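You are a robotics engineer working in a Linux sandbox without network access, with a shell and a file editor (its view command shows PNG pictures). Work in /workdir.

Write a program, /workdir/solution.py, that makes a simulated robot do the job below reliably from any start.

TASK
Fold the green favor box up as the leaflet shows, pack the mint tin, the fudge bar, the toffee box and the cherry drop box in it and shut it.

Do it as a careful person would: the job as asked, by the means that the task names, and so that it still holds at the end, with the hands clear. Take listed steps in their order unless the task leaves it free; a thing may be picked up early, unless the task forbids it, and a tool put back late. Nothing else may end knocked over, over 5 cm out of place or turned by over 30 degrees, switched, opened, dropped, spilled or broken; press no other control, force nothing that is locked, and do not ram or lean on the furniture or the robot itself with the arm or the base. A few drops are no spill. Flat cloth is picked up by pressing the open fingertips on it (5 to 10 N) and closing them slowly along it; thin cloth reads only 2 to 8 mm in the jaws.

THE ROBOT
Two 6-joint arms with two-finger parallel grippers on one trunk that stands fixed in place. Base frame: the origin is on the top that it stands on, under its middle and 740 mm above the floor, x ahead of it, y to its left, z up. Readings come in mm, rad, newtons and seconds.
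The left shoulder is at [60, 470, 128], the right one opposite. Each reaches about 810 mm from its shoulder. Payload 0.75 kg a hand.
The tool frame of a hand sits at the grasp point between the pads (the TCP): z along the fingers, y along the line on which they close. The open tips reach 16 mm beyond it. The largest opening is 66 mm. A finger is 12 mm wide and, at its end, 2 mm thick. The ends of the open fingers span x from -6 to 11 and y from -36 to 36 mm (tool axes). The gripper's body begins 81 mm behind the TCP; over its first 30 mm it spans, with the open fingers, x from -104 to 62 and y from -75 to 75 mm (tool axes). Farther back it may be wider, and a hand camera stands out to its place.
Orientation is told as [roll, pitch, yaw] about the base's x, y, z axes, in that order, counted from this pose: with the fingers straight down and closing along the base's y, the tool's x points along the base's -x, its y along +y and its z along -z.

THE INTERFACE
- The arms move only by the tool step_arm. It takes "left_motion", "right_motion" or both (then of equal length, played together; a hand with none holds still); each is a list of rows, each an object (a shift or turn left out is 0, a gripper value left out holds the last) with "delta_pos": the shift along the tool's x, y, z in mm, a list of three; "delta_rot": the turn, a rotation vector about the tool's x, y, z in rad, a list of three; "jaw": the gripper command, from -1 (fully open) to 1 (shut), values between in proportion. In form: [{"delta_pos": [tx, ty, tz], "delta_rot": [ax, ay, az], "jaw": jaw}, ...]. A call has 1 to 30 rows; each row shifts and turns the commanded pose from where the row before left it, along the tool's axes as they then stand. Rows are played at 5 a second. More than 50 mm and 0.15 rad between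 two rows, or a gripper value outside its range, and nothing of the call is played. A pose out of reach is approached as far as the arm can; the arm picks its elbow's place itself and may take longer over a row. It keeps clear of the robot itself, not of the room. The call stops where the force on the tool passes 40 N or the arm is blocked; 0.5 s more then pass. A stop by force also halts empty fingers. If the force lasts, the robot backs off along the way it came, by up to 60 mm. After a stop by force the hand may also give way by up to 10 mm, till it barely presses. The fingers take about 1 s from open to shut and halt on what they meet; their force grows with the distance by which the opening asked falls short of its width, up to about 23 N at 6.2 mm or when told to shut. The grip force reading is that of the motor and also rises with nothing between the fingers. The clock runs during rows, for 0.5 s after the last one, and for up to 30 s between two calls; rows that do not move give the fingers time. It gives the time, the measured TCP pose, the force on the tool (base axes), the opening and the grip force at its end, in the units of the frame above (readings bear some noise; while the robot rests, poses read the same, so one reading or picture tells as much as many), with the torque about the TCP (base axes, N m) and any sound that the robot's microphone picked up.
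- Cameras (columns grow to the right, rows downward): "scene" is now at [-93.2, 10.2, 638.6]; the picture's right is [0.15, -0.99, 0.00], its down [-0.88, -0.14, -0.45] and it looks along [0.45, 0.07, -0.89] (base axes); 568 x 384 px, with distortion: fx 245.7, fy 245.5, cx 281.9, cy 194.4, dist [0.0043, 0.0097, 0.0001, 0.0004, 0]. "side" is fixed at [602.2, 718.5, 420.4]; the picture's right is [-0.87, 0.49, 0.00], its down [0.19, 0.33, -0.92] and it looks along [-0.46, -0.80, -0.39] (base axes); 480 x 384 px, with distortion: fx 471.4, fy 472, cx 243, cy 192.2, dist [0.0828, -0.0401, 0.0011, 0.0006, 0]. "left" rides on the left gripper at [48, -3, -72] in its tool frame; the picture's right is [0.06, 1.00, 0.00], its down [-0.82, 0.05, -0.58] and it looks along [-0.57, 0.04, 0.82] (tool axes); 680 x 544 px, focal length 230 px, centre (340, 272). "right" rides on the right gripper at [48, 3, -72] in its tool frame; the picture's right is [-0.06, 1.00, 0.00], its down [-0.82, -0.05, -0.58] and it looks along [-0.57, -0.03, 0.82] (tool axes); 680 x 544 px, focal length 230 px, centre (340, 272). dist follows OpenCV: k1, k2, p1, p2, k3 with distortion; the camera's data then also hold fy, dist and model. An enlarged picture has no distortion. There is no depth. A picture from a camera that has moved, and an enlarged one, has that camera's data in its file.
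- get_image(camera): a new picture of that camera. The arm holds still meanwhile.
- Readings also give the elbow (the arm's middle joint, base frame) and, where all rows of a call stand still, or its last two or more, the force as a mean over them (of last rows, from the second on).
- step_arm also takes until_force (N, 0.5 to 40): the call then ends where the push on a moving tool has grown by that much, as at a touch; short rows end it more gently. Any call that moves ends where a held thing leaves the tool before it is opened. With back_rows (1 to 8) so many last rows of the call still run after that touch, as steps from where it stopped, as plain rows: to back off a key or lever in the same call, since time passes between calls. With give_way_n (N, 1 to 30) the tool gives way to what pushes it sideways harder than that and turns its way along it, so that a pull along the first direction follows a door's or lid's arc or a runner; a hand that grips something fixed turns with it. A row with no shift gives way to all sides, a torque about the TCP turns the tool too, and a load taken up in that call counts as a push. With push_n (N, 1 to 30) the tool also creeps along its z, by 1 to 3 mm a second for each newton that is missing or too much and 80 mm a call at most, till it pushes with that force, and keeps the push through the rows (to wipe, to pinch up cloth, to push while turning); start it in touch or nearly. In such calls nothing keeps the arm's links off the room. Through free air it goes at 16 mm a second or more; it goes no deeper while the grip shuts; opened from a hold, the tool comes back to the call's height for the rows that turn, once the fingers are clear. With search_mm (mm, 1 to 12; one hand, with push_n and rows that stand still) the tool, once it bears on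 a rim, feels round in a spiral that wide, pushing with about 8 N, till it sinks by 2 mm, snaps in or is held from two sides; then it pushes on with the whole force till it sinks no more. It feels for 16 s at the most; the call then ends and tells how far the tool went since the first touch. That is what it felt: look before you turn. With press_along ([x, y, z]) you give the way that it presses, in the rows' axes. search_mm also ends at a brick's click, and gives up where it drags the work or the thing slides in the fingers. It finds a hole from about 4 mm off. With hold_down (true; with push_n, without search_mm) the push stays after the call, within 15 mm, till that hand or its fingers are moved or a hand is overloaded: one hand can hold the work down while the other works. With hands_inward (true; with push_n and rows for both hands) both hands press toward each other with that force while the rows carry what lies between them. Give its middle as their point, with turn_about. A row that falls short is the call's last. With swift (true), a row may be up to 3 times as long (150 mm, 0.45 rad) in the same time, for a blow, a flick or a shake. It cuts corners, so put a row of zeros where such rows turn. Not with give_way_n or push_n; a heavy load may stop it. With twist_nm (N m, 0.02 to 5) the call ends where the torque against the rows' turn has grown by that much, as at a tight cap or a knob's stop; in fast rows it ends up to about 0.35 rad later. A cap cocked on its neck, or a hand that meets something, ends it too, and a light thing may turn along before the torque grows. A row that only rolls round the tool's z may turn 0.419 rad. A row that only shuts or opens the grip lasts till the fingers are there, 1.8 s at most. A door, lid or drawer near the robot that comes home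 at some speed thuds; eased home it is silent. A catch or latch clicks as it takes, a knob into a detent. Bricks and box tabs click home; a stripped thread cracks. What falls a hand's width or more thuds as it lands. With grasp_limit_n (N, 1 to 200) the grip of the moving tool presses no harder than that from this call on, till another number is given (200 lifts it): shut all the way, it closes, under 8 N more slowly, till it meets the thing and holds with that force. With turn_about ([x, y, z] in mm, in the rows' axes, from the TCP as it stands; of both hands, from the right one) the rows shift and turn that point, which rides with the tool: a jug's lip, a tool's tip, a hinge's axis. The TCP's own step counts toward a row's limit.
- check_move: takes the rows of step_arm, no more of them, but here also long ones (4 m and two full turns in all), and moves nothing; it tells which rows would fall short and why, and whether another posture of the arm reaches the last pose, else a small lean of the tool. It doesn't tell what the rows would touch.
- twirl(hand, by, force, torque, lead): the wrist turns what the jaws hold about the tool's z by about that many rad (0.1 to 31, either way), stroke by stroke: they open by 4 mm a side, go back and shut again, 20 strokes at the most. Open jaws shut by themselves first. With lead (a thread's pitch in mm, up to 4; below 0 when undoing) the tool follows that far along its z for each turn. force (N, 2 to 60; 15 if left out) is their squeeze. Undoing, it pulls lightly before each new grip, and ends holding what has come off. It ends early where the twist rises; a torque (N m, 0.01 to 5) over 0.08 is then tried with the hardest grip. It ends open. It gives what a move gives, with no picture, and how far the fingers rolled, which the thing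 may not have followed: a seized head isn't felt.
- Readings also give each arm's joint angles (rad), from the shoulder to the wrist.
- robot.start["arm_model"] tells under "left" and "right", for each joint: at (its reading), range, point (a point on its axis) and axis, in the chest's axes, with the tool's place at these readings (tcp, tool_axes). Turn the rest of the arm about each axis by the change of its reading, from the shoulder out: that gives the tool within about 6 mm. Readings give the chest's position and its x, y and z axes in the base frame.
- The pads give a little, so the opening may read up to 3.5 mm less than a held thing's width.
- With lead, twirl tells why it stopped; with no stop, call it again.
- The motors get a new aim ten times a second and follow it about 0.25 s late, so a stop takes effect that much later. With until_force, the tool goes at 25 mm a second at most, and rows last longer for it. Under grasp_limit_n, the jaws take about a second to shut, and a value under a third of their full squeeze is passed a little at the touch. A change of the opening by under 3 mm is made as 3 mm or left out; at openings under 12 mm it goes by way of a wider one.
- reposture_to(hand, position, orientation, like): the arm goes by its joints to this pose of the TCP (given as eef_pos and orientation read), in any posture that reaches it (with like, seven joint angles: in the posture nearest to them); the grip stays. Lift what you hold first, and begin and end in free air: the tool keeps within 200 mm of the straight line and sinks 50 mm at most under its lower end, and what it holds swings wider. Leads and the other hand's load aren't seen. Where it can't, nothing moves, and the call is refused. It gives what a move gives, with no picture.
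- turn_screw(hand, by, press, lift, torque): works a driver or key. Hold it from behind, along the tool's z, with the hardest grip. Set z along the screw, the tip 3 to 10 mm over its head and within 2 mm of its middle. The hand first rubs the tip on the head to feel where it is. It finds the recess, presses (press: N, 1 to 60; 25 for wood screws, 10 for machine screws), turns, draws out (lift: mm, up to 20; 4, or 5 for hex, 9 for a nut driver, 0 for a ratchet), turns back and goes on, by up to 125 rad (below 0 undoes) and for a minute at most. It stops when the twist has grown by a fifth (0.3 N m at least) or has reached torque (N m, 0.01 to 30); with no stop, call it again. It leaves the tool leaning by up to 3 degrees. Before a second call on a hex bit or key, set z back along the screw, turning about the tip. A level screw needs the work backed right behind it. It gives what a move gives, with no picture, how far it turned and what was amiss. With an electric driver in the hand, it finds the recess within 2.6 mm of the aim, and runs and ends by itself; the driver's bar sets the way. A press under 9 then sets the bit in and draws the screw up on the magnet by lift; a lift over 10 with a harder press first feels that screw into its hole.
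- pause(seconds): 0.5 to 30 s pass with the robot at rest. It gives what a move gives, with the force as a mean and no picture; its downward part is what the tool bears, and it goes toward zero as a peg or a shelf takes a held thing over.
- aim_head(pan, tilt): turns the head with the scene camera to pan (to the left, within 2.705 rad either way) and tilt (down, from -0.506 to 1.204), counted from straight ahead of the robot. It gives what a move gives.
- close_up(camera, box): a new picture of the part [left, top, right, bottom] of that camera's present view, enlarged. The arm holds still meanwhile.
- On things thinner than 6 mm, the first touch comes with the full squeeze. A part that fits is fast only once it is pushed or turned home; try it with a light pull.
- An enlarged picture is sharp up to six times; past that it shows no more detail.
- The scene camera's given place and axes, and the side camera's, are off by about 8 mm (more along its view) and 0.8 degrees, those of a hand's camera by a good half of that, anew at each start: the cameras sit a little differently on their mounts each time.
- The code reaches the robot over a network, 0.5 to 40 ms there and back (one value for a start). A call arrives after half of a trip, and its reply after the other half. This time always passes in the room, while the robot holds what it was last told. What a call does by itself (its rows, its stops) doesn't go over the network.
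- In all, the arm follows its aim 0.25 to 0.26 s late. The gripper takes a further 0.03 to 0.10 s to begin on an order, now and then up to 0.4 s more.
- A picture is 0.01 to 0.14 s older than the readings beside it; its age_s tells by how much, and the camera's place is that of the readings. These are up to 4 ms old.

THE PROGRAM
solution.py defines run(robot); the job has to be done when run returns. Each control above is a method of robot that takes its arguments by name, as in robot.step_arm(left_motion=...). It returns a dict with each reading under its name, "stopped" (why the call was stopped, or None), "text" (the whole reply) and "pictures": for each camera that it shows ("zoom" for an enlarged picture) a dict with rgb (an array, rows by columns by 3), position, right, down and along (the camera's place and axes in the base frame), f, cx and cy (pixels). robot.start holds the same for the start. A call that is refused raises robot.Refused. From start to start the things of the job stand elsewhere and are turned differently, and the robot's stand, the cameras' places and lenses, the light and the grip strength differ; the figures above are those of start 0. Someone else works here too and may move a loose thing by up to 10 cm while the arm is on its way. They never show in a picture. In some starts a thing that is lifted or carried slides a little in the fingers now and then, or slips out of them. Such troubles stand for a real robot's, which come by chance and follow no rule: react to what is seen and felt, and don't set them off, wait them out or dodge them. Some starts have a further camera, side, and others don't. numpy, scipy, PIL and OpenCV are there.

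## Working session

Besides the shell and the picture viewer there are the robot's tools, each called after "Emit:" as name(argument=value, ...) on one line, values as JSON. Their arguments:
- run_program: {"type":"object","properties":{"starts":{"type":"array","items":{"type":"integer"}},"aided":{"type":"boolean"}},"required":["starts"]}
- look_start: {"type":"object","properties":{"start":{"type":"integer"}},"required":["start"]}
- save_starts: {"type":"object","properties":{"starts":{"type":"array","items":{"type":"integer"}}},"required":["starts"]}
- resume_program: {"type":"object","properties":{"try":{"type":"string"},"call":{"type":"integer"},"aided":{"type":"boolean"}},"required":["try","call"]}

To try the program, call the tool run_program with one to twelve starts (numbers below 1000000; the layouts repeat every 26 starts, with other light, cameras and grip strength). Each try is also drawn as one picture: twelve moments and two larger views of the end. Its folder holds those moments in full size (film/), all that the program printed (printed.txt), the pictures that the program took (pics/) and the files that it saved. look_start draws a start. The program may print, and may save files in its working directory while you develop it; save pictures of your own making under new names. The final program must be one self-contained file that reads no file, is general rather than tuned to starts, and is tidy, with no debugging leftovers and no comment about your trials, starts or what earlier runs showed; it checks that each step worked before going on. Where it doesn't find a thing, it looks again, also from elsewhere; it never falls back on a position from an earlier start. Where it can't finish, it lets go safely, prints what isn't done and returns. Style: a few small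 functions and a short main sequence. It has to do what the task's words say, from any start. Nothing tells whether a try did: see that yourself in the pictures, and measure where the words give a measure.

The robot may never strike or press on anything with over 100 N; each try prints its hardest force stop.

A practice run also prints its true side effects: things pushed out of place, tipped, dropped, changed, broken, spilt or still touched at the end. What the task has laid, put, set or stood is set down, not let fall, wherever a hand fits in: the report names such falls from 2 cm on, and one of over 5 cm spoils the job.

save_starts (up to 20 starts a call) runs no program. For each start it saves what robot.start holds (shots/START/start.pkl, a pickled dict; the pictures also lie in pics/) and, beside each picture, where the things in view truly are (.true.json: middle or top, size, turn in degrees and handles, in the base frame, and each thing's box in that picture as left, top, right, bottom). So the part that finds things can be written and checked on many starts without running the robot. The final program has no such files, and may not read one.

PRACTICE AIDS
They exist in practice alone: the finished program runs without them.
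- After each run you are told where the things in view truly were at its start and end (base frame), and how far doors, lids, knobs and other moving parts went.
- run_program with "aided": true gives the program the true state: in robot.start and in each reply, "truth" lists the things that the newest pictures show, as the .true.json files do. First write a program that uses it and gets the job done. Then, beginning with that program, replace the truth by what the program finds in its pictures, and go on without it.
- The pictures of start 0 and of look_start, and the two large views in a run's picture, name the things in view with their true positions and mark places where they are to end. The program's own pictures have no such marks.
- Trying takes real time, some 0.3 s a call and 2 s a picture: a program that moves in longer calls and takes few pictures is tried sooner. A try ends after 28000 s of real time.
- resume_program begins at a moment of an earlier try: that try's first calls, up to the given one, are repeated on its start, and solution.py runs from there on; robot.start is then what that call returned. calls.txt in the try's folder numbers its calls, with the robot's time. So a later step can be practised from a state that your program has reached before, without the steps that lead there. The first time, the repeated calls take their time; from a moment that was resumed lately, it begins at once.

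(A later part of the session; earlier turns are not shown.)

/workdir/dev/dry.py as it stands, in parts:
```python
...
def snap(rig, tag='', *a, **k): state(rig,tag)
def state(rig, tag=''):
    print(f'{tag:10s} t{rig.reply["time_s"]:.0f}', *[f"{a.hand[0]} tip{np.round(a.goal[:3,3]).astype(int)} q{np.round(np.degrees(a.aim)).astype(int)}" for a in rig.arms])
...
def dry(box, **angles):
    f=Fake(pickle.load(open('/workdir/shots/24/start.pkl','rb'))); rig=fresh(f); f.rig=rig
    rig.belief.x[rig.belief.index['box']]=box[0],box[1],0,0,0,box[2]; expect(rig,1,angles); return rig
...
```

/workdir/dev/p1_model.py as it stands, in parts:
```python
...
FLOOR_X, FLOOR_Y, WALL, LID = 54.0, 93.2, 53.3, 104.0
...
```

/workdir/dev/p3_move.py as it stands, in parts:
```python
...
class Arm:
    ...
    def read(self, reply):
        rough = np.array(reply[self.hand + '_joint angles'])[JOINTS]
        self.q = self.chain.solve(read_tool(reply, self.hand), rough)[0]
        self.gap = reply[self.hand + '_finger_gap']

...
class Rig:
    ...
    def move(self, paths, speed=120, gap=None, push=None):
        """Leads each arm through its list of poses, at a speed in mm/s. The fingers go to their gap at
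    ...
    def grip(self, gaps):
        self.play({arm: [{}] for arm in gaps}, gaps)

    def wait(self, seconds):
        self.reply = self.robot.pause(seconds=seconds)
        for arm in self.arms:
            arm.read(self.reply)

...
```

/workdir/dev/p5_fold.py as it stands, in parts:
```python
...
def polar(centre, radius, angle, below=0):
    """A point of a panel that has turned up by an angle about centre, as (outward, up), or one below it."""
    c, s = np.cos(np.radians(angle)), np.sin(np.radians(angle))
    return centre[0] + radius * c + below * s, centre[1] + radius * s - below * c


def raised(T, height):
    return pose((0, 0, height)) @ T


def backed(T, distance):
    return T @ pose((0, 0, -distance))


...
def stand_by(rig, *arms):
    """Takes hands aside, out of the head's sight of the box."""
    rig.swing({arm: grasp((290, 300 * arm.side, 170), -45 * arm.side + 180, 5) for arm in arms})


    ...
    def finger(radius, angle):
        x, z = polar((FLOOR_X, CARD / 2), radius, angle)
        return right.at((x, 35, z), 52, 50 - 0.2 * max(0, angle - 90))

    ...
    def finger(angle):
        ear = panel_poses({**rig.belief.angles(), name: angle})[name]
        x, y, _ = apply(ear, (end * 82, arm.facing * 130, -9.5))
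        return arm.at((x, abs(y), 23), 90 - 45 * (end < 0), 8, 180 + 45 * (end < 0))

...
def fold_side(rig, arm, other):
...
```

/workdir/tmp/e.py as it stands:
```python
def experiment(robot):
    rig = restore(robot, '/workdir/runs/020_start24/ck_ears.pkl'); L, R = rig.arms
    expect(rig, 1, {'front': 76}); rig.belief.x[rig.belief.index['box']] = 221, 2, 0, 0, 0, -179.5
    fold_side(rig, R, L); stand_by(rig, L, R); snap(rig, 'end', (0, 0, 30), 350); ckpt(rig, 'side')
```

```bash
cd /workdir/dev; cat p5_fold.py dbg.py; cat mk.sh last.sh; cat tmp/e.py
```

```text
# ---------------------------------------------------------------- folding

def polar(centre, radius, angle, below=0):
    """A point of a panel that has turned up by an angle about centre, as (outward, up), or one below it."""
    c, s = np.cos(np.radians(angle)), np.sin(np.radians(angle))
    return centre[0] + radius * c + below * s, centre[1] + radius * s - below * c


def raised(T, height):
    return pose((0, 0, height)) @ T


def backed(T, distance):
    return T @ pose((0, 0, -distance))


def press(rig, spots, force=9, clear=45):
    """Sets fingertips down on the card."""
    rig.move({arm: [raised(T, clear), raised(T, 8)] for arm, T in spots.items()})
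    rig.move({arm: [T] for arm, T in spots.items()}, speed=40)
    rig.move({arm: [T] for arm, T in spots.items()}, push={arm: (0, 0, -force) for arm in spots})


def lift_off(rig, *arms, height=60):
    rig.move({arm: [arm.goal, raised(arm.goal, 10)] for arm in arms}, speed=60)
    rig.move({arm: [raised(arm.goal, height)] for arm in arms})


def stand_by(rig, *arms):
    """Takes hands aside, out of the head's sight of the box."""
    rig.swing({arm: grasp((290, 300 * arm.side, 170), -45 * arm.side + 180, 5) for arm in arms})


def look(rig, shift=4, yaw=2, **folds):
    """Finds the box anew from the head."""
    rig.belief.reset('box', [shift, shift, 0.01, 0.01, 0.01, yaw])
    view = rig.scene_view(np.vstack([apply(T, EDGE_POINT[EDGE_PANEL == k]) for k, T in enumerate(rig.belief.panels())]))
    share = view.fit_box((20, 12, 8, 4, 2))
    log('look', round(share, 2), rig.belief['box'], {k: round(v) for k, v in rig.belief.angles().items() if abs(v) > 1})
    return share


def expect(rig, spread, angles):
    for name, angle in angles.items():
        rig.belief.reset(name, spread, angle)


def drag(rig, arms, x, y):
    """Slides the box to a place, squarely, under fingertips that press on it."""
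    for _ in range(4):
        now = rig.belief['box']
        if np.hypot(x - now[0], y - now[1]) < 4 and abs(now[5]) < 2:
            return
        box, goal = rig.belief.box(), pose((x, y, 0))
        way = [between(box, goal, share) @ np.linalg.inv(box) for share in (0.25, 0.5, 0.75, 1)]
        rig.move({arm: [pose(apply(T, arm.goal[:3, 3]), arm.goal[:3, :3]) for T in way] for arm in arms},
                 speed=50, push={arm: arm.push for arm in arms})
        rig.belief.x[rig.belief.index['box']] = x, y, 0, 0, 0, 0
        look(rig, 8, 4)
    raise Failed('the box does not slide into place')


def square_up(rig, x, y):
    spots = {arm: arm.at((-10, 70, 3), 90, 30, 90) for arm in rig.arms}
    rig.swing({arm: raised(T, 60) for arm, T in spots.items()}, gap={arm: 0 for arm in rig.arms})
    press(rig, spots, 4)
    drag(rig, rig.arms, x, y)
    lift_off(rig, *rig.arms)


def raise_front(rig):
    """Folds the front wall up with a finger from under its overhang, and past upright so that it stays."""
    left, right = rig.arms

    def finger(radius, angle):
        x, z = polar((FLOOR_X, CARD / 2), radius, angle)
        return right.at((x, 35, z), 52, 50 - 0.2 * max(0, angle - 90))

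    hold = left.at((-35, 0, 3.5), 110, 35)
    rig.swing({left: raised(hold, 50), right: raised(finger(85, 0), 60)}, gap={left: OPEN, right: 0})
    press(rig, {left: hold})
    look(rig)
    rig.move({right: [finger(85, 10), finger(78, -12)]})
    rig.move({right: [finger(50, -17)]}, speed=40)
    rig.move({right: [finger(46, angle) for angle in np.linspace(-10, 153, 14)]}, speed=60)
    state(rig, 'over')
    rig.wait(18)
    rig.move({right: [finger(46, angle) for angle in (140, 120, 100, 80)] + [finger(90, 65)]})
    rig.move({arm: [raised(arm.goal, 10), raised(arm.goal, 100)] for arm in rig.arms})
    stand_by(rig, *rig.arms)
    expect(rig, 5, {'front': 84})


def slide(rig, arm, x, yaw):
    """Takes the box by its front wall and slides it along the table to a place straight ahead."""
    start = rig.belief['box']
    spot = apply(panel_poses(rig.belief.angles())['front'], (92, 32, CARD / 2))
    grip = rig.belief.box() @ grasp((*spot[:2], 30), 0, 0, -90)
    rig.swing({arm: backed(grip, 60)}, gap={arm: 40})
    rig.move({arm: [grip]}, speed=80)
    rig.settle(arm, within=1.5)
    rig.grip({arm: 0}); state(rig, 'gripped')
    held = np.linalg.inv(rig.belief.box()) @ grip
    way = np.linspace((start[0], start[1], start[5]), (x, 0, yaw), 13)[1:]
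    way[:, :2] += ((245, 20) - way[:, :2]) * np.minimum(1, 1.3 * np.sin(np.radians(way[:, 2:])) ** 2)
    rig.move({arm: [pose((a, b, 1)) @ turn(Z, c) @ held for a, b, c in way]}, speed=70)
    rig.grip({arm: 30})
    rig.move({arm: [backed(arm.goal, 70)]})
    rig.belief.x[rig.belief.index['box']] = x, 0, 0, 0, 0, yaw


def raise_back(rig):
    """Folds the back wall up, and past upright, by a wing of the overhanging lid."""
    left, right = rig.arms

    def wing(back, lid, out=0):
        box = rig.belief.box()
        return box @ panel_poses({'back': back, 'lid': lid})['lid'] @ np.linalg.inv(box) \
            @ right.at((-170, 98 + out, CARD / 2), 100, 90, -90)

    hold = left.at((14, -40, 3.5), 0, 14, 180)
    rig.swing({left: raised(hold, 75), right: raised(wing(0, 0, 50), 130)}, gap={left: OPEN, right: OPEN})
    press(rig, {left: hold})
    rig.move({right: [wing(0, -4, 50), wing(0, -4)]}, speed=80)
    rig.grip({right: 0})
    forward = rig.belief.box()[:3, 0]
    rig.move({right: [wing(back, 0) for back in np.linspace(10, 80, 7)]}, speed=70, push={right: Z}); state(rig, '80')
    rig.move({right: [wing(95, -15), wing(110, -33)]}, speed=40, push={right: 3 * forward - 2 * Z}); state(rig, '110')
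    rig.move({right: [wing(123, -46), wing(137, -60)]}, speed=40, push={right: 2.5 * forward - 6 * Z})
    snap(rig, 'over', (-30, 0, 60), 500, ('side',))
    rig.wait(18)
    rig.move({right: [wing(110, -45), wing(84, -33)]}, speed=70); state(rig, 'eased')
    rig.grip({right: 30})
    rig.move({right: [wing(84, -33, 60)]})
    lift_off(rig, left, height=100)
    stand_by(rig, left, right)
    expect(rig, 6, {'back': 84, 'lid': -33})


def hold_down(rig, arm):
    spot = arm.at((0, 38, 3.5), 90, 17, 180)
    rig.swing({arm: raised(spot, 75)}, gap={arm: 40})
    press(rig, {arm: spot}, 6)


def fold_ear(rig, arm, wall):
    name = f"{wall} ear{'+' if arm.facing > 0 else '-'}"
    end = 1 if wall == 'front' else -1

    def finger(angle):
        ear = panel_poses({**rig.belief.angles(), name: angle})[name]
        x, y, _ = apply(ear, (end * 82, arm.facing * 130, -9.5))
        return arm.at((x, abs(y), 23), 90 - 45 * (end < 0), 8, 180 + 45 * (end < 0))

    rig.swing({arm: raised(finger(-12), 55)}, gap={arm: 0})
    rig.move({arm: [finger(-12)]}); snap(rig, name, (0, 50 * arm.facing, 40), 350, ('side',))
    for k in ((10, 30, 50), (70, 90, 110), (130, 145), (160,)):
        rig.move({arm: [finger(angle) for angle in k]}, speed=70); state(rig, str(k[-1]))
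    rig.wait(5); snap(rig, name, (0, 50 * arm.facing, 40), 350, ('side',))
    rig.move({arm: [finger(angle) for angle in (140, 115, 90, 70)]})
    rig.move({arm: [raised(arm.goal, 55)]}); state(rig, 'rest')
    expect(rig, 10, {name: 82})


def fold_ears(rig):
    for arm, other in (rig.arms, rig.arms[::-1]):
        hold_down(rig, other)
        for wall in ('back', 'front'):
            fold_ear(rig, arm, wall)
        lift_off(rig, other, height=75)
    stand_by(rig, *rig.arms)


def fold_side(rig, arm, other):
    at = (0, 110 * arm.facing, 40)

    def finger(y, z, lean=48, gap=0):
        return arm.at((8, y, z), 90, lean, -90, gap)

    x = apply(panel_poses(rig.belief.angles())['front'], (92, 0, CARD / 2))[0]
    hold = other.at((FLOOR_X + 1, 45, 28), 90, 15, 180)
    over = other.at((x, 45, 28), 90, 15, 180)
    rig.swing({other: backed(over, 60), arm: finger(228, 60)}, gap={other: 40, arm: 0})
    rig.move({other: [over], arm: [finger(222, 7)]}, speed=80)
    rig.settle(other, arm, within=1.5)
    rig.move({other: [hold]}, speed=10, gap={other: 0})
    box = rig.belief.box()
    tilted = box @ turn(X, 5 * arm.facing, (0, -205 * arm.facing, 0)) @ np.linalg.inv(box) @ hold
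    rig.move({other: [raised(tilted, 4)]}, speed=30); state(rig, 'lifted')
    rig.move({arm: [finger(188, 8)]}, speed=50)
    rig.move({other: [hold], arm: [finger(186, 20)]}, speed=30, push={other: -4 * Z}); state(rig, 'under')
    rig.move({arm: [finger(172, 42), finger(148, 48)]}, speed=60); snap(rig, 'half', at, 260, ('side', arm.hand))
    rig.move({arm: [finger(122, 44), finger(99, 42)]}, speed=60); snap(rig, 'up', at, 260, ('side', arm.hand))
    for gap in (15, 30, 45):
        rig.move({arm: [finger(96, 40, 50, gap)]}, speed=30, gap={arm: gap})
    snap(rig, 'open', at, 260, ('side', arm.hand))
    rig.move({arm: [finger(96, 36, 30, 45)]}, speed=60); state(rig, '30')
    rig.move({arm: [finger(96, 30, 10, 45)]}, speed=60); snap(rig, 'down', at, 260, ('side', arm.hand))
    for gap in (35, 25, 15, 0):
        rig.move({arm: [finger(95, 25, 6, max(gap, 10))]}, speed=30, gap={arm: gap}); rig.wait(0.5); state(rig, f'gap {gap}')
    snap(rig, 'shut', at, 260, ('side', arm.hand))
    rig.grip({arm: 30, other: 30})
    rig.move({arm: [raised(arm.goal, 70)], other: [backed(other.goal, 70)]}); state(rig, 'free')


# ---- development only
import pickle, sys, time, os
np.set_printoptions(precision=1, suppress=True, linewidth=220)
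LOG = open('log.txt', 'w') if __name__ != '__main__' else sys.stdout
def log(*a):
    print(*a, file=LOG); LOG.flush()
def overlay(view, name=None):
    im = view.picture.rgb[..., ::-1].copy()
    which, locate, normal = view.outline()
    for u, v in locate(): im[int(v + .5), int(u + .5)] = (0, 0, 255)
    if name: cv2.imwrite(name, im)
    return im
def true_box(truth):
    M={'left front ear':(79.1,-113.4),'right front ear':(79.1,113.4),'left outer wall':(0,-120.1),'right outer wall':(0,120.1),'left wall top':(0,-149.8),'right wall top':(0,149.8),'left inner wall':(0,-179.1),'right inner wall':(0,179.1),'left back ear':(-79.1,-113.4),'right back ear':(-79.1,113.4),'':(0,0)}
    A=[];B=[]
    for t in truth:
        n=t['name'][len('green favor box '):]
        if t['name'].startswith('green') and n in M: A.append(complex(*M[n]));B.append(complex(*t['centre'][:2]))
    A=np.array(A);B=np.array(B); r=((B-B.mean())*np.conj(A-A.mean())).sum(); r/=abs(r); o=B.mean()-r*A.mean()
    return np.array([o.real,o.imag,np.degrees(np.angle(r))])
TN = {'front wall':'front','back wall':'back','lid':'lid'}
for w_, m_ in (('left','-'),('right','+')):
    TN.update({w_+' front ear':'front ear'+m_, w_+' back ear':'back ear'+m_, w_+' outer wall':'outer'+m_, w_+' wall top':'top'+m_, w_+' inner wall':'inner'+m_, w_+' lid wing':'wing'+m_})
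def truth_line(reply):
    out = []
    for t in reply.get('truth') or []:
        n = t['name'][len('green favor box '):]
        if t['name'] == 'green favor box': out.insert(0, f"box{t['centre']}y{t['yaw']-90:.0f}t{t['tilt']}")
        elif 'now' in t and abs(t['now']) > 0.5: out.append(f"{TN.get(n, n)}={t['now']:.0f}")
    return ' '.join(out)
class Counted:
    def __init__(self, robot, n=0):
        self.r, self.n, self.start, self.last = robot, n, robot.start, robot.start
        self.Refused = robot.Refused
    def __getattr__(self, k):
        def f(**a):
            self.n += 1; self.last = getattr(self.r, k)(**a)
            if 'sound' in self.last['text'] or 'click' in self.last['text']: log('  SOUND', [l for l in self.last['text'].split('\n') if 'sound' in l or 'click' in l])
            return self.last
        return f
def ckpt(rig, name):
    robot = rig.robot; rig.robot = None
    d = dict(n=robot.n, rig={k: v for k, v in rig.__dict__.items() if k not in ('belief', 'arms', 'left', 'right', 'scene')}, scene=rig.scene.__dict__,
             x=rig.belief.x, P=rig.belief.P, start=rig.first, arms=[{k: v for k, v in a.__dict__.items() if k not in ('belief', 'chain')} for a in rig.arms])
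    pickle.dump(d, open(f'ck_{name}.pkl', 'wb')); rig.robot = robot; log('CKPT', name, 'call', robot.n, 't', rig.reply['time_s'])
def fresh(robot):
    rig = Rig(Counted(robot)); rig.first = robot.start; return rig
def restore(robot, path):
    d = pickle.load(open(path, 'rb'))
    class F: start = d['start']
    rig = Rig(F); rig.__dict__.update(d['rig']); rig.robot = Counted(robot, d['n']); rig.belief.x, rig.belief.P = d['x'], d['P']; rig.scene.__dict__ = d['scene']
    for a, s in zip(rig.arms, d['arms']): s.pop('goal', 0); a.__dict__.update(s)
    return rig
SNAPS = []
def state(rig, tag=''):
    B = np.linalg.inv(rig.belief.box())
    log(f'{tag:10s}', *[f"{a.hand[0].upper()}{(B @ a.tip())[:3, 3]} e{(B[:3,:3] @ (a.tip() - a.goal)[:3, 3]) if a.goal is not None else ''} F{np.round(rig.reply[a.hand + '_force']).astype(int)} g{a.gap:.0f}" for a in rig.arms], '|', truth_line(rig.robot.last))
def snap(rig, tag='', at=(0, 0, 30), size=330, cams=('side', 'scene')):
    P = apply(rig.belief.box(), at); ims = []
    for cam in cams:
        if cam in HANDS:
            im = rig.robot.get_image(camera=cam)['pictures'][cam]['rgb']
        else:
            pic = rig.first['pictures'][cam]; H, W = pic['rgb'].shape[:2]; d = P - pic['position']; z = d @ pic['along']
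            c = np.array([pic['cx'] + pic['f'] * (d @ pic['right']) / z, pic['cy'] + pic['f'] * (d @ pic['down']) / z]); w = min(W, size * pic['f'] / z); h = w * H / W
            x = float(np.clip(c[0] - w / 2, 0, W - w)); y = float(np.clip(c[1] - h / 2, 0, H - h))
            im = rig.robot.close_up(camera=cam, box=[x, y, x + w, y + h])['pictures']['zoom']['rgb']
        im = cv2.resize((255 * (im[..., ::-1] / 255.) ** .75).astype(np.uint8), (400, 300), interpolation=cv2.INTER_AREA)
        cv2.putText(im, tag, (4, 16), 0, .55, (0, 0, 255), 2); SNAPS.append(im)
    n = 4 if len(SNAPS) > 3 else len(SNAPS); L = SNAPS + [0 * SNAPS[0]] * (-len(SNAPS) % n)
    cv2.imwrite('snaps.png', np.vstack([np.hstack(L[i:i + n]) for i in range(0, len(L), n)]))
    state(rig, tag)
def run(robot):
    import traceback
    try: experiment(robot)
    except Exception: log(traceback.format_exc()[-900:])
TRACE = []
_play = Rig.play
def play(self, rows, gap=None):
    _play(self, rows, gap)
    for arm in rows:
        TRACE.append(dict(hand=arm.hand, q=arm.q.copy(), aim=arm.aim.copy(), sent=arm.chain.solve(arm.command, arm.aim)[0], heading=arm.heading.copy(), push=arm.push.copy(), t=self.reply['time_s'], F=self.reply[arm.hand + '_force'], tip=arm.tip(), n=len(rows[arm])))
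    pickle.dump(TRACE, open('trace.pkl', 'wb'))
Rig.play = play
#!/bin/bash
# usage: mk.sh < experiment
cd /workdir; cat dev/p[0-9]_*.py dev/dbg.py - > solution.py
#!/bin/bash
cd /workdir; d=$(ls -d runs/* | tail -1); echo $d; rm -f tmp/v.png; cp $d/snaps.png tmp/v.png 2>/dev/null; cat $d/log.txtcat: tmp/e.py: No such file or directory
```

```bash
cd /workdir; cat tmp/e.py; cat dev/col.py; cat dev/dry.py; cat runs/023_start24/log.txt; ls runs/023_start24 runs/023_start24/film
```

```text
def experiment(robot):
    rig = restore(robot, '/workdir/runs/020_start24/ck_ears.pkl'); L, R = rig.arms
    expect(rig, 1, {'front': 76}); rig.belief.x[rig.belief.index['box']] = 221, 2, 0, 0, 0, -179.5
    fold_side(rig, R, L); stand_by(rig, L, R); snap(rig, 'end', (0, 0, 30), 350); ckpt(rig, 'side')
import pickle, glob, itertools
for f in sorted(glob.glob('/workdir/dev/p[1-4]_*.py')): exec(open(f).read())
from scipy.spatial import ConvexHull
np.set_printoptions(precision=0, suppress=True, linewidth=200)
ST = pickle.load(open('/workdir/shots/24/start.pkl','rb')); CH = {h: Chain(ST,h) for h in HANDS}
def cube(x,y,z): return np.array(list(itertools.product(x,y,z)),float)
def parts(gap):
    P = {}
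    for s,n in ((1,'f+'),(-1,'f-')):
        g = gap/2
        f = np.vstack([cube((-5.5,5.5),(g,g+2.5),(0,)), cube((-22,17.5),(g,g+24.5),(-50,))])
        P[n] = f*(1,s,1)
        P[n+'u'] = np.vstack([cube((-22,17.5),(g+2,g+24.5),(-50,)), cube((-27,24),(g+3,g+27),(-68,)), cube((-24,18),(g,g+27),(-95,))])*(1,s,1)
    P['rail'] = cube((-24,20),(-75,75),(-95,-119)); P['motor'] = cube((-30,30),(-38,38),(-119,-216))
    P['d405'] = np.vstack([cube((-107,-60),(-23,23),(-100,-145)), cube((-20,),(-23,23),(-115,-150))]); P['cam'] = cube((26,60),(-19,19),(-76,-110))
    return P
def hull(p): return ConvexHull(p).equations
def dist(p, eq): return (p @ eq[:,:3].T + eq[:,3]).max(1)
def surf(p):
    h = ConvexHull(p); out=[]
    for t in h.simplices:
        a,b,c = p[t]; n = max(2,int(max(np.linalg.norm(a-b),np.linalg.norm(a-c),np.linalg.norm(b-c))/7))
        out += [a+(b-a)*i/n+(c-a)*j/n for i in range(n+1) for j in range(n+1-i)]
    return np.array(out)
_C = {}
def model(gap):
    if gap not in _C: _C[gap] = {n:(hull(p),surf(p),p) for n,p in parts(gap).items()}
    return _C[gap]
PP = {}
for k,n in enumerate(NAMES):
    r,c = np.nonzero(PANEL_MAP[::3,::3]==k); o=np.array(PANELS[n][3],float)
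    e=np.vstack([np.linspace(a,b,2+int(np.linalg.norm(a-b)/2)) for a,b in zip(o,np.roll(o,-1,0))])
    q=np.vstack([np.c_[c*3-280,r*3-240],e]); PP[n]=np.c_[q,np.full(len(q),1.5)]
def ik(h, T):
    ch=CH[h]; best=None
    for r6 in (0,1.5,-1.5):
      for r4 in (0,):
        sh=ch.points[1]; d=T[:3,3]-216*T[:3,2]-sh
        q0=ch.rest.copy(); q0[3]=r4; q0[5]=r6
        q,m=ch.solve(T@np.linalg.inv(FINGERTIP),q0)
        marg=np.minimum(q-ch.range[:,0],ch.range[:,1]-q).min()
        sc=m*10+(0 if marg>0.05 else 100)+abs(q[3])+0.1*abs(q[5])+(50 if q[4]<0 else 0)
        if best is None or sc<best[0]: best=(sc,q,m,marg,np.linalg.norm(d))
    return best[1:]
def check(tag, ang, L=None, R=None, box=(270,0,0), lim=12, doik=True):
    B = pose((box[0],box[1],0))@turn(Z,box[2]); poses = panel_poses(ang); out=[]
    pts = {n: apply(poses[n],PP[n]) for n in NAMES}
    for h,a in (('left',L),('right',R)):
        if a is None: continue
        T,gap = a; M=model(gap); I=np.linalg.inv(T); s=h[0].upper()+':'
        if doik:
            q,m,marg,reach = ik(h,B@T); s+=f'q{np.degrees(q)} r{reach:.0f}'+(' UNREACH' if m>1 else '')+(' LIMIT' if marg<0.05 else '')
        for n,(eq,sf,v) in M.items():
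            z=apply(T,v)[:,2].min()
            if z<lim and n[0]!='f' or z<-0.5 or (z<4 and n[-1]=='u'): s+=f' {n}/table{z:.0f}'
            for pn,p in pts.items():
                if p[:,2].max()<4: continue
                d=dist(apply(I,p),eq).min()-1.5
                if d<lim: s+=f' {n}/{pn}:{d:.0f}'
            w=apply(B@T,sf); d=(np.hypot(w[:,0]-(30-0.2*w[:,2]),w[:,1])-np.where(w[:,2]<25,45,20)).min()
            if d<25: s+=f' {n}/pole{d:.0f}'
        out.append(s)
    if L is not None and R is not None:
        d,n=min((dist(apply(np.linalg.inv(L[0])@R[0],sf),eq).min(),a+'-'+b) for a,(eq,_,_) in model(L[1]).items() for b,(_,sf,_) in model(R[1]).items())
        out.append(f'hands {d:.0f} {n}')
    print(tag, ' | '.join(out))
def G(tip,bearing,lean,roll=0,gap=0,finger=0): return grasp(tip,bearing,lean,roll)@pose((0,-finger*gap/2,0)), gap
def cs(a): return np.cos(np.radians(a)), np.sin(np.radians(a))
# dry run: a fake robot that follows commands exactly; checks reach and joint limits
import pickle, sys, numpy as np
src=open('/workdir/solution.py').read()
import os; os.chdir('/workdir/tmp')
__name__='__main__'
exec(src)
class Fake:
    class Refused(Exception): pass
    def __init__(s, start): s.start=start; s.rig=None; s.t=0
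    def rep(s, dt=0):
        s.t+=dt; r={'stopped':None,'text':'','time_s':s.t}
        for a in s.rig.arms:
            T=a.chain.forward(a.aim); r[a.hand+'_eef_pos']=T[:3,3]; r[a.hand+'_orientation']=Rotation.from_matrix(T[:3,:3]@np.diag([-1.,1,-1])).as_euler('xyz')
            r[a.hand+'_joint angles']=np.insert(a.aim,2,0); r[a.hand+'_finger_gap']=GAP[a.hand]; r[a.hand+'_force']=[0,0,0]
        return r
    def step_arm(s, **k):
        for h in HANDS:
            for r in k.get(h+'_motion',[]):
                if 'jaw' in r: GAP[h]=max(2,(1-r['jaw'])*33)
                if np.linalg.norm(r.get('delta_pos',0))>50 or np.linalg.norm(r.get('delta_rot',0))>0.15: print('ROW TOO LONG',h,r)
        return s.rep(0.5+0.2*len([v for kk,v in k.items() if 'motion' in kk][0]))
    def pause(s, seconds): return s.rep(seconds)
GAP={'left':66,'right':66}
def look(*a,**k): return 1
def snap(rig, tag='', *a, **k): state(rig,tag)
def state(rig, tag=''):
    print(f'{tag:10s} t{rig.reply["time_s"]:.0f}', *[f"{a.hand[0]} tip{np.round(a.goal[:3,3]).astype(int)} q{np.round(np.degrees(a.aim)).astype(int)}" for a in rig.arms])
def ckpt(*a): pass
def dry(box, **angles):
    f=Fake(pickle.load(open('/workdir/shots/24/start.pkl','rb'))); rig=fresh(f); f.rig=rig
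    rig.belief.x[rig.belief.index['box']]=box[0],box[1],0,0,0,box[2]; expect(rig,1,angles); return rig
exec(sys.stdin.read())
lifted     L[ 54.8 -52.   41.6] e[-0.2 -3.9 -4.2] F[ 3 -6 -2] g2 R[  7.1 221.4   8.1] e[-0.9 -0.6  1.1] F[-1  0 -1] g0 | box[218.0, 8.0, 15.0]y-179t7 front ear-=68 front=85 outer-=4 back ear-=58 back=70
under      L[ 54.9 -50.   27. ] e[-0.1 -5.  -1. ] F[-2 11  7] g2 R[ 10.  185.2  18.6] e[ 2.  -0.8 -1.4] F[ 0 -2 -6] g0 | box[218.0, 8.0, 2.0]y-179t0 inner+=7 front ear-=68 top+=8 front=90 outer+=12 outer-=1 back ear-=58 front ear+=89 back ear+=89
half       L[ 54.7 -49.6  27. ] e[-0.3 -4.6 -1. ] F[-2 11  8] g2 R[  6.8 149.   48.8] e[-1.2  1.   0.8] F[-4 -8  1] g0 | box[218.0, 8.0, 2.0]y-178t0 inner+=9 top+=33 front ear-=68 front=90 outer+=26 front ear+=89 back ear+=89 outer-=1 back ear-=58
up         L[ 54.7 -49.5  27. ] e[-0.3 -4.5 -1. ] F[-2 10  8] g2 R[ 5.6 94.7 54.1] e[-2.4 -4.3 12.1] F[-3 -8 11] g0 | box[218.0, 8.0, 2.0]y-178t0 top+=16 inner+=2 outer+=85 front ear-=68 front ear+=89 front=90 back ear+=89 outer-=1 back ear-=58
open       L[ 53.7 -51.6  27.4] e[-1.3 -6.6 -0.6] F[-3 19 19] g3 R[-5.2 95.5 44.7] e[-13.2  14.  -12.5] F[  7 -25  -6] g43 | box[225.0, 14.0, 5.0]y-174t2 top+=22 outer+=92 front ear-=68 inner+=2 front=89 back ear+=96 front ear+=156 outer-=2 back ear-=58
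ig, L, R); snap(rig, 'end', (0, 0, 30), 350); ckpt(rig, 'side')
    ~~~~~~~~~^^^^^^^^^^^
  File "solution.py", line 823, in fold_side
    rig.move({arm: [finger(96, 36, 30, 45)]}, speed=60); state(rig, '30')
    ~~~~~~~~^^^^^^^^^^^^^^^^^^^^^^^^^^^^^^^^^^^^^^^^^^^
  File "solution.py", line 544, in move
    self.play({arm: [arm.row(*step) for step in plan[1:]] for arm, plan in plans.items()}, gap)
    ~~~~~~~~~^^^^^^^^^^^^^^^^^^^^^^^^^^^^^^^^^^^^^^^^^^^^^^^^^^^^^^^^^^^^^^^^^^^^^^^^^^^^^^^^^^
  File "solution.py", line 911, in play
    _play(self, rows, gap)
    ~~~~~^^^^^^^^^^^^^^^^^
  File "solution.py", line 528, in play
    raise Failed('a move was stopped: ' + str(self.reply['stopped']))
<run_path>.Failed: a move was stopped: stopped in row 4 (right hand): the force on the tool passed its limit at 40 N (the readings are from after the stop); the commanded pose is now the measured one

runs/023_start24:
calls.txt
film
film.png
log.txt
pics
printed.txt
snaps.png
solution.py
trace.pkl

runs/023_start24/film:
00_256s.png
01_256s.png
02_256s.png
03_271s.png
04_271s.png
05_271s.png
06_271s.png
07_271s.png
08_271s.png
09_280s.png
10_280s.png
11_280s.png
```

View /workdir/runs/023_start24/snaps.png

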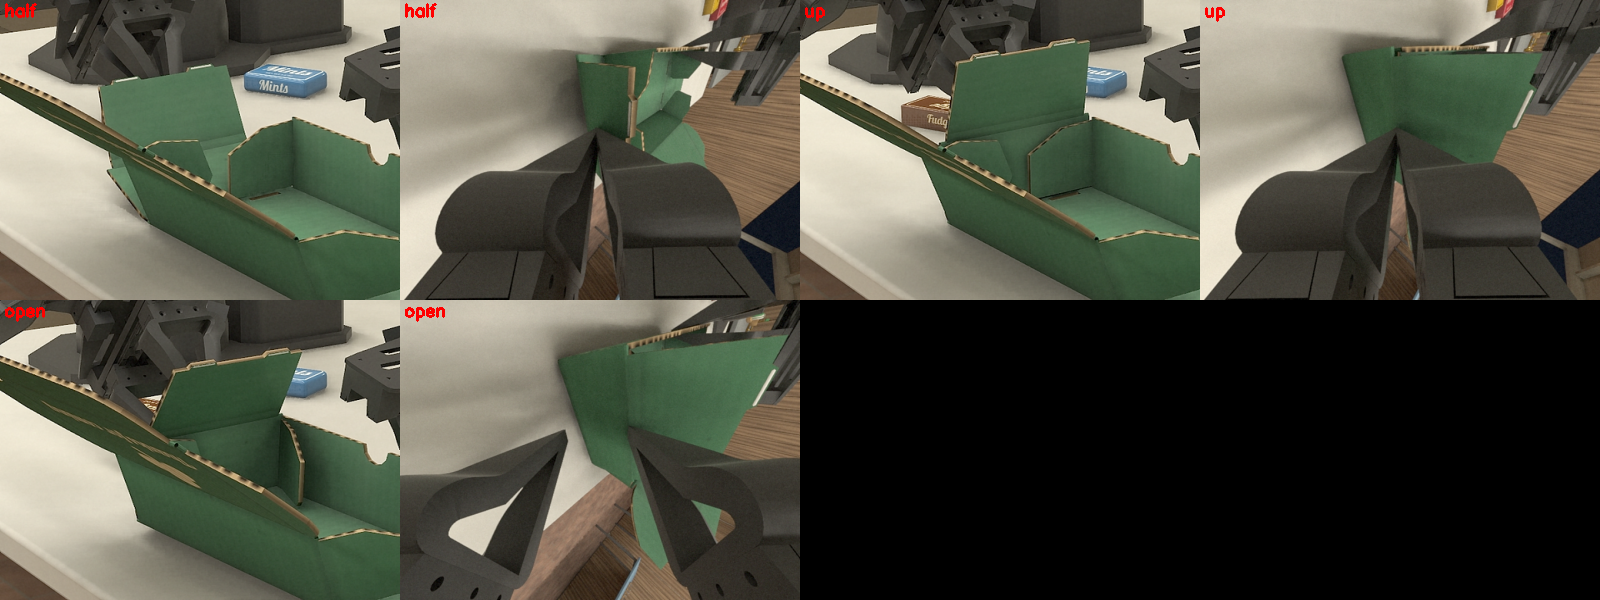

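```bash
cd /workdir; python - <<'EOF'
s=open('dev/p5_fold.py').read()
a=s.index("    rig.move({arm: [finger(188, 8)]}, speed=50)")
new='''    rig.move({arm: [finger(188, 8)]}, speed=50)
    rig.move({other: [hold], arm: [finger(185, 20)]}, speed=30, push={other: -4 * Z}); state(rig, 'under')
    rig.move({arm: [finger(176, 42)]}, speed=60); state(rig, '26')
    rig.grip({arm: 48}); snap(rig, 'open', at, 260, ('side', arm.hand))
    rig.move({arm: [finger(*polar((FLOOR_Y, 1.5), 89, a), 48, -48) for a in (55, 70, 85, 95)]}, speed=70); state(rig, 'up')
    rig.move({arm: [finger(102, 48, 48, 48), finger(96, 38, 45, 48)]}, speed=60); snap(rig, 'over', at, 260, ('side', arm.hand))
    rig.move({arm: [finger(96, 36, 28, 48)]}, speed=60); state(rig, '28')
    rig.move({arm: [finger(96, 35, 10, 48)]}, speed=60); snap(rig, 'down', at, 260, ('side', arm.hand))
    for gap, z in ((38, 31), (28, 27), (18, 24), (0, 22)):
        rig.move({arm: [finger(95, z, 5, max(gap, 10))]}, speed=30, gap={arm: gap}); rig.wait(0.5); state(rig, f'gap {gap}')
    snap(rig, 'shut', at, 260, ('side', arm.hand))
    rig.grip({arm: 30, other: 30})
    rig.move({arm: [raised(arm.goal, 70)], other: [backed(other.goal, 70)]}); state(rig, 'free')
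'''
open('dev/p5_fold.py','w').write(s[:a]+new)
EOF
dev/mk.sh < tmp/e.py; python dev/dry.py <<'EOF'
rig=dry((221,2,-179.5), front=76); L,R=rig.arms
stand_by(rig,L,R); fold_side(rig,R,L)
EOF
```

```text
lifted     t11 l tip[166  50  46] q[ 73  10 114   9  37 157] r tip[ 215 -220    7] q[ 29   1 156  95  41 -58]
under      t14 l tip[166  47  28] q[ 74  14 110   6  41 160] r tip[ 215 -183   20] q[ 38   0 151  98  36 -50]
26         t15 l tip[166  47  28] q[ 74  14 110   6  41 160] r tip[ 215 -174   42] q[ 40  -4 149  90  35 -39]
open       t15 l tip[166  47  28] q[ 74  14 110   6  41 160] r tip[ 215 -174   42] q[ 40  -4 149  90  35 -39]
up         t17 l tip[166  47  28] q[ 74  14 110   6  41 160] r tip[ 214 -100   72] q[ 53  -2 137  83  27 -20]
over       t19 l tip[166  47  28] q[ 74  14 110   6  41 160] r tip[214 -77  55] q[ 57   4 132  80  24 -15]
28         t20 l tip[166  47  28] q[ 74  14 110   6  41 160] r tip[214 -73  47] q[ 62   7 120  26  31  41]
down       t21 l tip[166  47  28] q[ 74  14 110   6  41 160] r tip[214 -70  39] q[ 66  15 105   5  51  63]
gap 38     t23 l tip[166  47  28] q[ 74  14 110   6  41 160] r tip[214 -74  33] q[ 67  18 102   2  56  66]
gap 28     t24 l tip[166  47  28] q[ 74  14 110   6  41 160] r tip[214 -79  28] q[ 67  17 103   2  55  65]
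gap 18     t25 l tip[166  47  28] q[ 74  14 110   6  41 160] r tip[214 -84  25] q[ 67  17 105   3  54  65]
gap 0      t26 l tip[166  47  28] q[ 74  14 110   6  41 160] r tip[214 -88  22] q[ 67  17 106   3  53  65]
shut       t26 l tip[166  47  28] q[ 74  14 110   6  41 160] r tip[214 -88  22] q[ 67  17 106   3  53  65]
free       t28 l tip[165  65  96] q[ 73   5 108   5  52 161] r tip[214 -88  92] q[ 67  11 100   2  65  65]
```

Emit:
resume_program(try="020_start24", call=149, aided=true)

```text
start 24: the program ran to its end; ended at 285 s after 26 calls; force stops 0; side effects: favour box front is still touched; favour box right side is still touched; favour box right inner is still touched; picture: runs/024_start24/film.png
truly, at the start (base frame, mm): green favor box middle [223.0, -11.0, 2.0], turned 93.0 degrees; mint tin middle [26.0, -306.0, 9.0], turned 116.0 degrees; green favor box inside top [219.0, -11.0, 3.0], turned 93.0 degrees; fudge bar middle [167.0, -274.0, 9.0], turned -66.0 degrees; toffee box middle [62.0, 231.0, 9.0], turned -8.0 degrees; cherry drop box middle [72.0, 339.0, 9.0], turned 111.0 degrees; green favor box left front ear middle [308.0, -120.0, 2.0], turned to -0.0 degrees (shut 90.0, open 0.0); green favor box right front ear middle [296.0, 107.0, 2.0], turned to -0.0 degrees (shut 90.0, open 0.0); green favor box left outer wall middle [230.0, -131.0, 2.0], turned to -0.0 degrees (shut 90.0, open 0.0); green favor box left wall top middle [231.0, -161.0, 2.0], turned to 0.0 degrees (shut 90.0, open 0.0); green favor box left inner wall middle [233.0, -190.0, 2.0], turned to 0.0 degrees (shut 90.0, open 0.0); green favor box right outer wall middle [216.0, 109.0, 2.0], turned to -0.0 degrees (shut 90.0, open 0.0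); green favor box right wall top middle [215.0, 139.0, 2.0], turned to 0.0 degrees (shut 90.0, open 0.0); green favor box front wall middle [303.0, -7.0, 2.0], turned to 0.0 degrees (shut 90.0, open 0.0); green favor box right inner wall middle [213.0, 168.0, 2.0], turned to 0.0 degrees (shut 90.0, open 0.0); green favor box left back ear middle [150.0, -129.0, 2.0], turned to 0.0 degrees (shut 90.0, open 0.0)
truly, at the end (base frame, mm): green favor box middle [219.0, 6.0, 2.0], turned -89.0 degrees; mint tin middle [26.0, -306.0, 9.0], turned 116.0 degrees; green favor box inside top [223.0, 7.0, 3.0], turned -89.0 degrees; fudge bar middle [167.0, -274.0, 9.0], turned -66.0 degrees; toffee box middle [62.0, 249.0, 9.0], turned 19.0 degrees; cherry drop box middle [72.0, 339.0, 9.0], turned 111.0 degrees; green favor box right wall top middle [222.0, -86.0, 57.0], turned to 37.2 degrees (shut 90.0, open 0.0); green favor box right inner wall middle [221.0, -66.0, 42.0], turned to 98.8 degrees (shut 90.0, open 0.0); green favor box right outer wall middle [222.0, -88.0, 28.0], turned to 88.5 degrees (shut 90.0, open 0.0); green favor box right front ear middle [191.0, -84.0, 27.0], turned to 89.4 degrees (shut 90.0, open 0.0); green favor box right back ear middle [262.0, -83.0, 33.0], turned to 88.9 degrees (shut 90.0, open 0.0); green favor box left front ear middle [184.0, 104.0, 27.0], turned to 67.9 degrees (shut 90.0, open 0.0); green favor box front wall middle [165.0, 5.0, 28.0], turned to 89.7 degrees (shut 90.0, open 0.0); green favor box left outer wall middle [216.0, 126.0, 2.0], turned to 1.0 degrees (shut 90.0, open 0.0); green favor box back wall middle [282.0, 8.0, 27.0], turned to 70.5 degrees (shut 90.0, open 0.0); green favor box left back ear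 middle [260.0, 110.0, 32.0], turned to 57.7 degrees (shut 90.0, open 0.0)
truly, parts that move: green favor box left front ear turns from 90 (shut) to 0 (open) degrees: -0 at the start, -0 to 67.9 on the way, 67.9 at the end; green favor box right front ear turns from 90 (shut) to 0 (open) degrees: -0 at the start, -0 to 91.4 on the way, 89.4 at the end; green favor box left outer wall turns from 90 (shut) to 0 (open) degrees: -0 at the start, -0 to 3.8 on the way, 1 at the end; green favor box left wall top turns from 90 (shut) to 0 (open) degrees: 0 at the start, 0 to 0 on the way, 0 at the end; green favor box left inner wall turns from 90 (shut) to 0 (open) degrees: 0 at the start, 0 to 0 on the way, -0 at the end; green favor box right outer wall turns from 90 (shut) to 0 (open) degrees: -0 at the start, -0 to 90.6 on the way, 88.5 at the end; green favor box right wall top turns from 90 (shut) to 0 (open) degrees: 0 at the start, 0 to 64.2 on the way, 37.2 at the end; green favor box front wall turns from 90 (shut) to 0 (open) degrees: 0 at the start, 0 to 90.2 on the way, 89.7 at the end
```

```bash
cd /workdir; dev/last.sh
```

```text
runs/024_start24
lifted     L[ 56.5 -51.   41.5] e[ 1.5 -3.  -4.3] F[ 2 -7  0] g2 R[  5.3 220.6  10.3] e[-2.7 -1.4  3.3] F[ 0  1 -3] g0 | box[216.0, 7.0, 14.0]y-179t7 front ear-=68 front=85 outer-=4 back ear-=58 back=70
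under      L[ 54.1 -50.3  28. ] e[-0.9 -5.3  0. ] F[-3 14 10] g2 R[  6.6 184.4  19.2] e[-1.4 -0.6 -0.8] F[ 2 -5 -3] g0 | box[218.0, 8.0, 2.0]y-179t0 inner+=8 front ear-=68 top+=9 front=90 outer+=11 outer-=1 back ear-=58 front ear+=89 back ear+=89
26         L[ 54.1 -49.6  28.1] e[-0.9 -4.6  0.1] F[-2 10  8] g2 R[  7.5 175.   40.4] e[-0.5 -1.  -1.6] F[ 1 -2 -6] g0 | box[218.0, 7.0, 2.0]y-179t0 inner+=9 front ear-=68 top+=11 front=90 outer+=22 outer-=1 front ear+=89 back ear-=58 back ear+=89
open       L[ 54.1 -49.4  28.1] e[-0.9 -4.4  0.1] F[-2 10  8] g2 R[  6.6 173.5  42.7] e[-1.4 -2.5  0.7] F[ 2 -2 -4] g48 | box[218.0, 7.0, 2.0]y-179t0 inner+=12 front ear-=68 top+=13 front=90 outer+=34 outer-=1 front ear+=89 back ear-=58 back ear+=89
up         L[ 54.1 -49.2  27.9] e[-0.9 -4.2 -0.1] F[-1  9  8] g2 R[  7.  100.6  72.6] e[-1.  -0.9  0.2] F[-2 -7  0] g48 | box[219.0, 7.0, 2.0]y-179t0 inner+=6 top+=7 front ear-=68 front=90 outer+=90 front ear+=90 back ear+=90 outer-=1 back ear-=58
over       L[ 54.1 -49.   27.9] e[-0.9 -4.  -0.1] F[-2  8  7] g2 R[ 6.3 77.4 56.6] e[-1.7 -1.7  1.6] F[-3 -9  2] g48 | box[219.0, 6.0, 2.0]y-179t0 top+=48 inner+=13 outer+=90 front ear+=90 front ear-=68 back ear+=96 front=90 outer-=1 back ear-=58
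28         L[ 54.1 -48.9  27.9] e[-0.9 -3.9 -0.1] F[-1 10  9] g2 R[ 5.7 72.8 48.6] e[-2.3 -2.   1.4] F[-3 -9  4] g48 | box[219.0, 6.0, 2.0]y-179t0 top+=64 inner+=22 outer+=91 front ear+=90 front ear-=68 back ear+=102 front=90 outer-=1 back ear-=58 back=71
down       L[ 54.1 -48.8  27.9] e[-0.9 -3.8 -0.1] F[-1  6  6] g2 R[ 5.5 70.1 43.1] e[-2.5 -2.3  4. ] F[-2 -7  3] g48 | box[219.0, 6.0, 2.0]y-179t0 top+=53 inner+=54 outer+=90 front ear+=91 back ear+=100 front ear-=68 front=90 outer-=1 back=71 back ear-=58
gap 38     L[ 54.1 -48.7  27.9] e[-0.9 -3.7 -0.1] F[-1  8  8] g2 R[ 5.4 72.2 37. ] e[-2.6 -3.9  4.3] F[-3 -6  4] g38 | box[219.0, 6.0, 2.0]y-179t0 top+=47 inner+=77 outer+=90 front ear+=90 back ear+=95 front ear-=68 front=90 outer-=1 back=70 back ear-=58
p(rig, 'end', (0, 0, 30), 350); ckpt(rig, 'side')
    ~~~~~~~~~^^^^^^^^^^^
  File "solution.py", line 825, in fold_side
    rig.move({arm: [finger(95, z, 5, max(gap, 10))]}, speed=30, gap={arm: gap}); rig.wait(0.5); state(rig, f'gap {gap}')
    ~~~~~~~~^^^^^^^^^^^^^^^^^^^^^^^^^^^^^^^^^^^^^^^^^^^^^^^^^^^^^^^^^^^^^^^^^^^
  File "solution.py", line 544, in move
    self.play({arm: [arm.row(*step) for step in plan[1:]] for arm, plan in plans.items()}, gap)
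    ~~~~~~~~~^^^^^^^^^^^^^^^^^^^^^^^^^^^^^^^^^^^^^^^^^^^^^^^^^^^^^^^^^^^^^^^^^^^^^^^^^^^^^^^^^^
  File "solution.py", line 910, in play
    _play(self, rows, gap)
    ~~~~~^^^^^^^^^^^^^^^^^
  File "solution.py", line 528, in play
    raise Failed('a move was stopped: ' + str(self.reply['stopped']))
<run_path>.Failed: a move was stopped: stopped in row 2 (right hand): the held thing left the tool; the commanded pose is now the measured one
```

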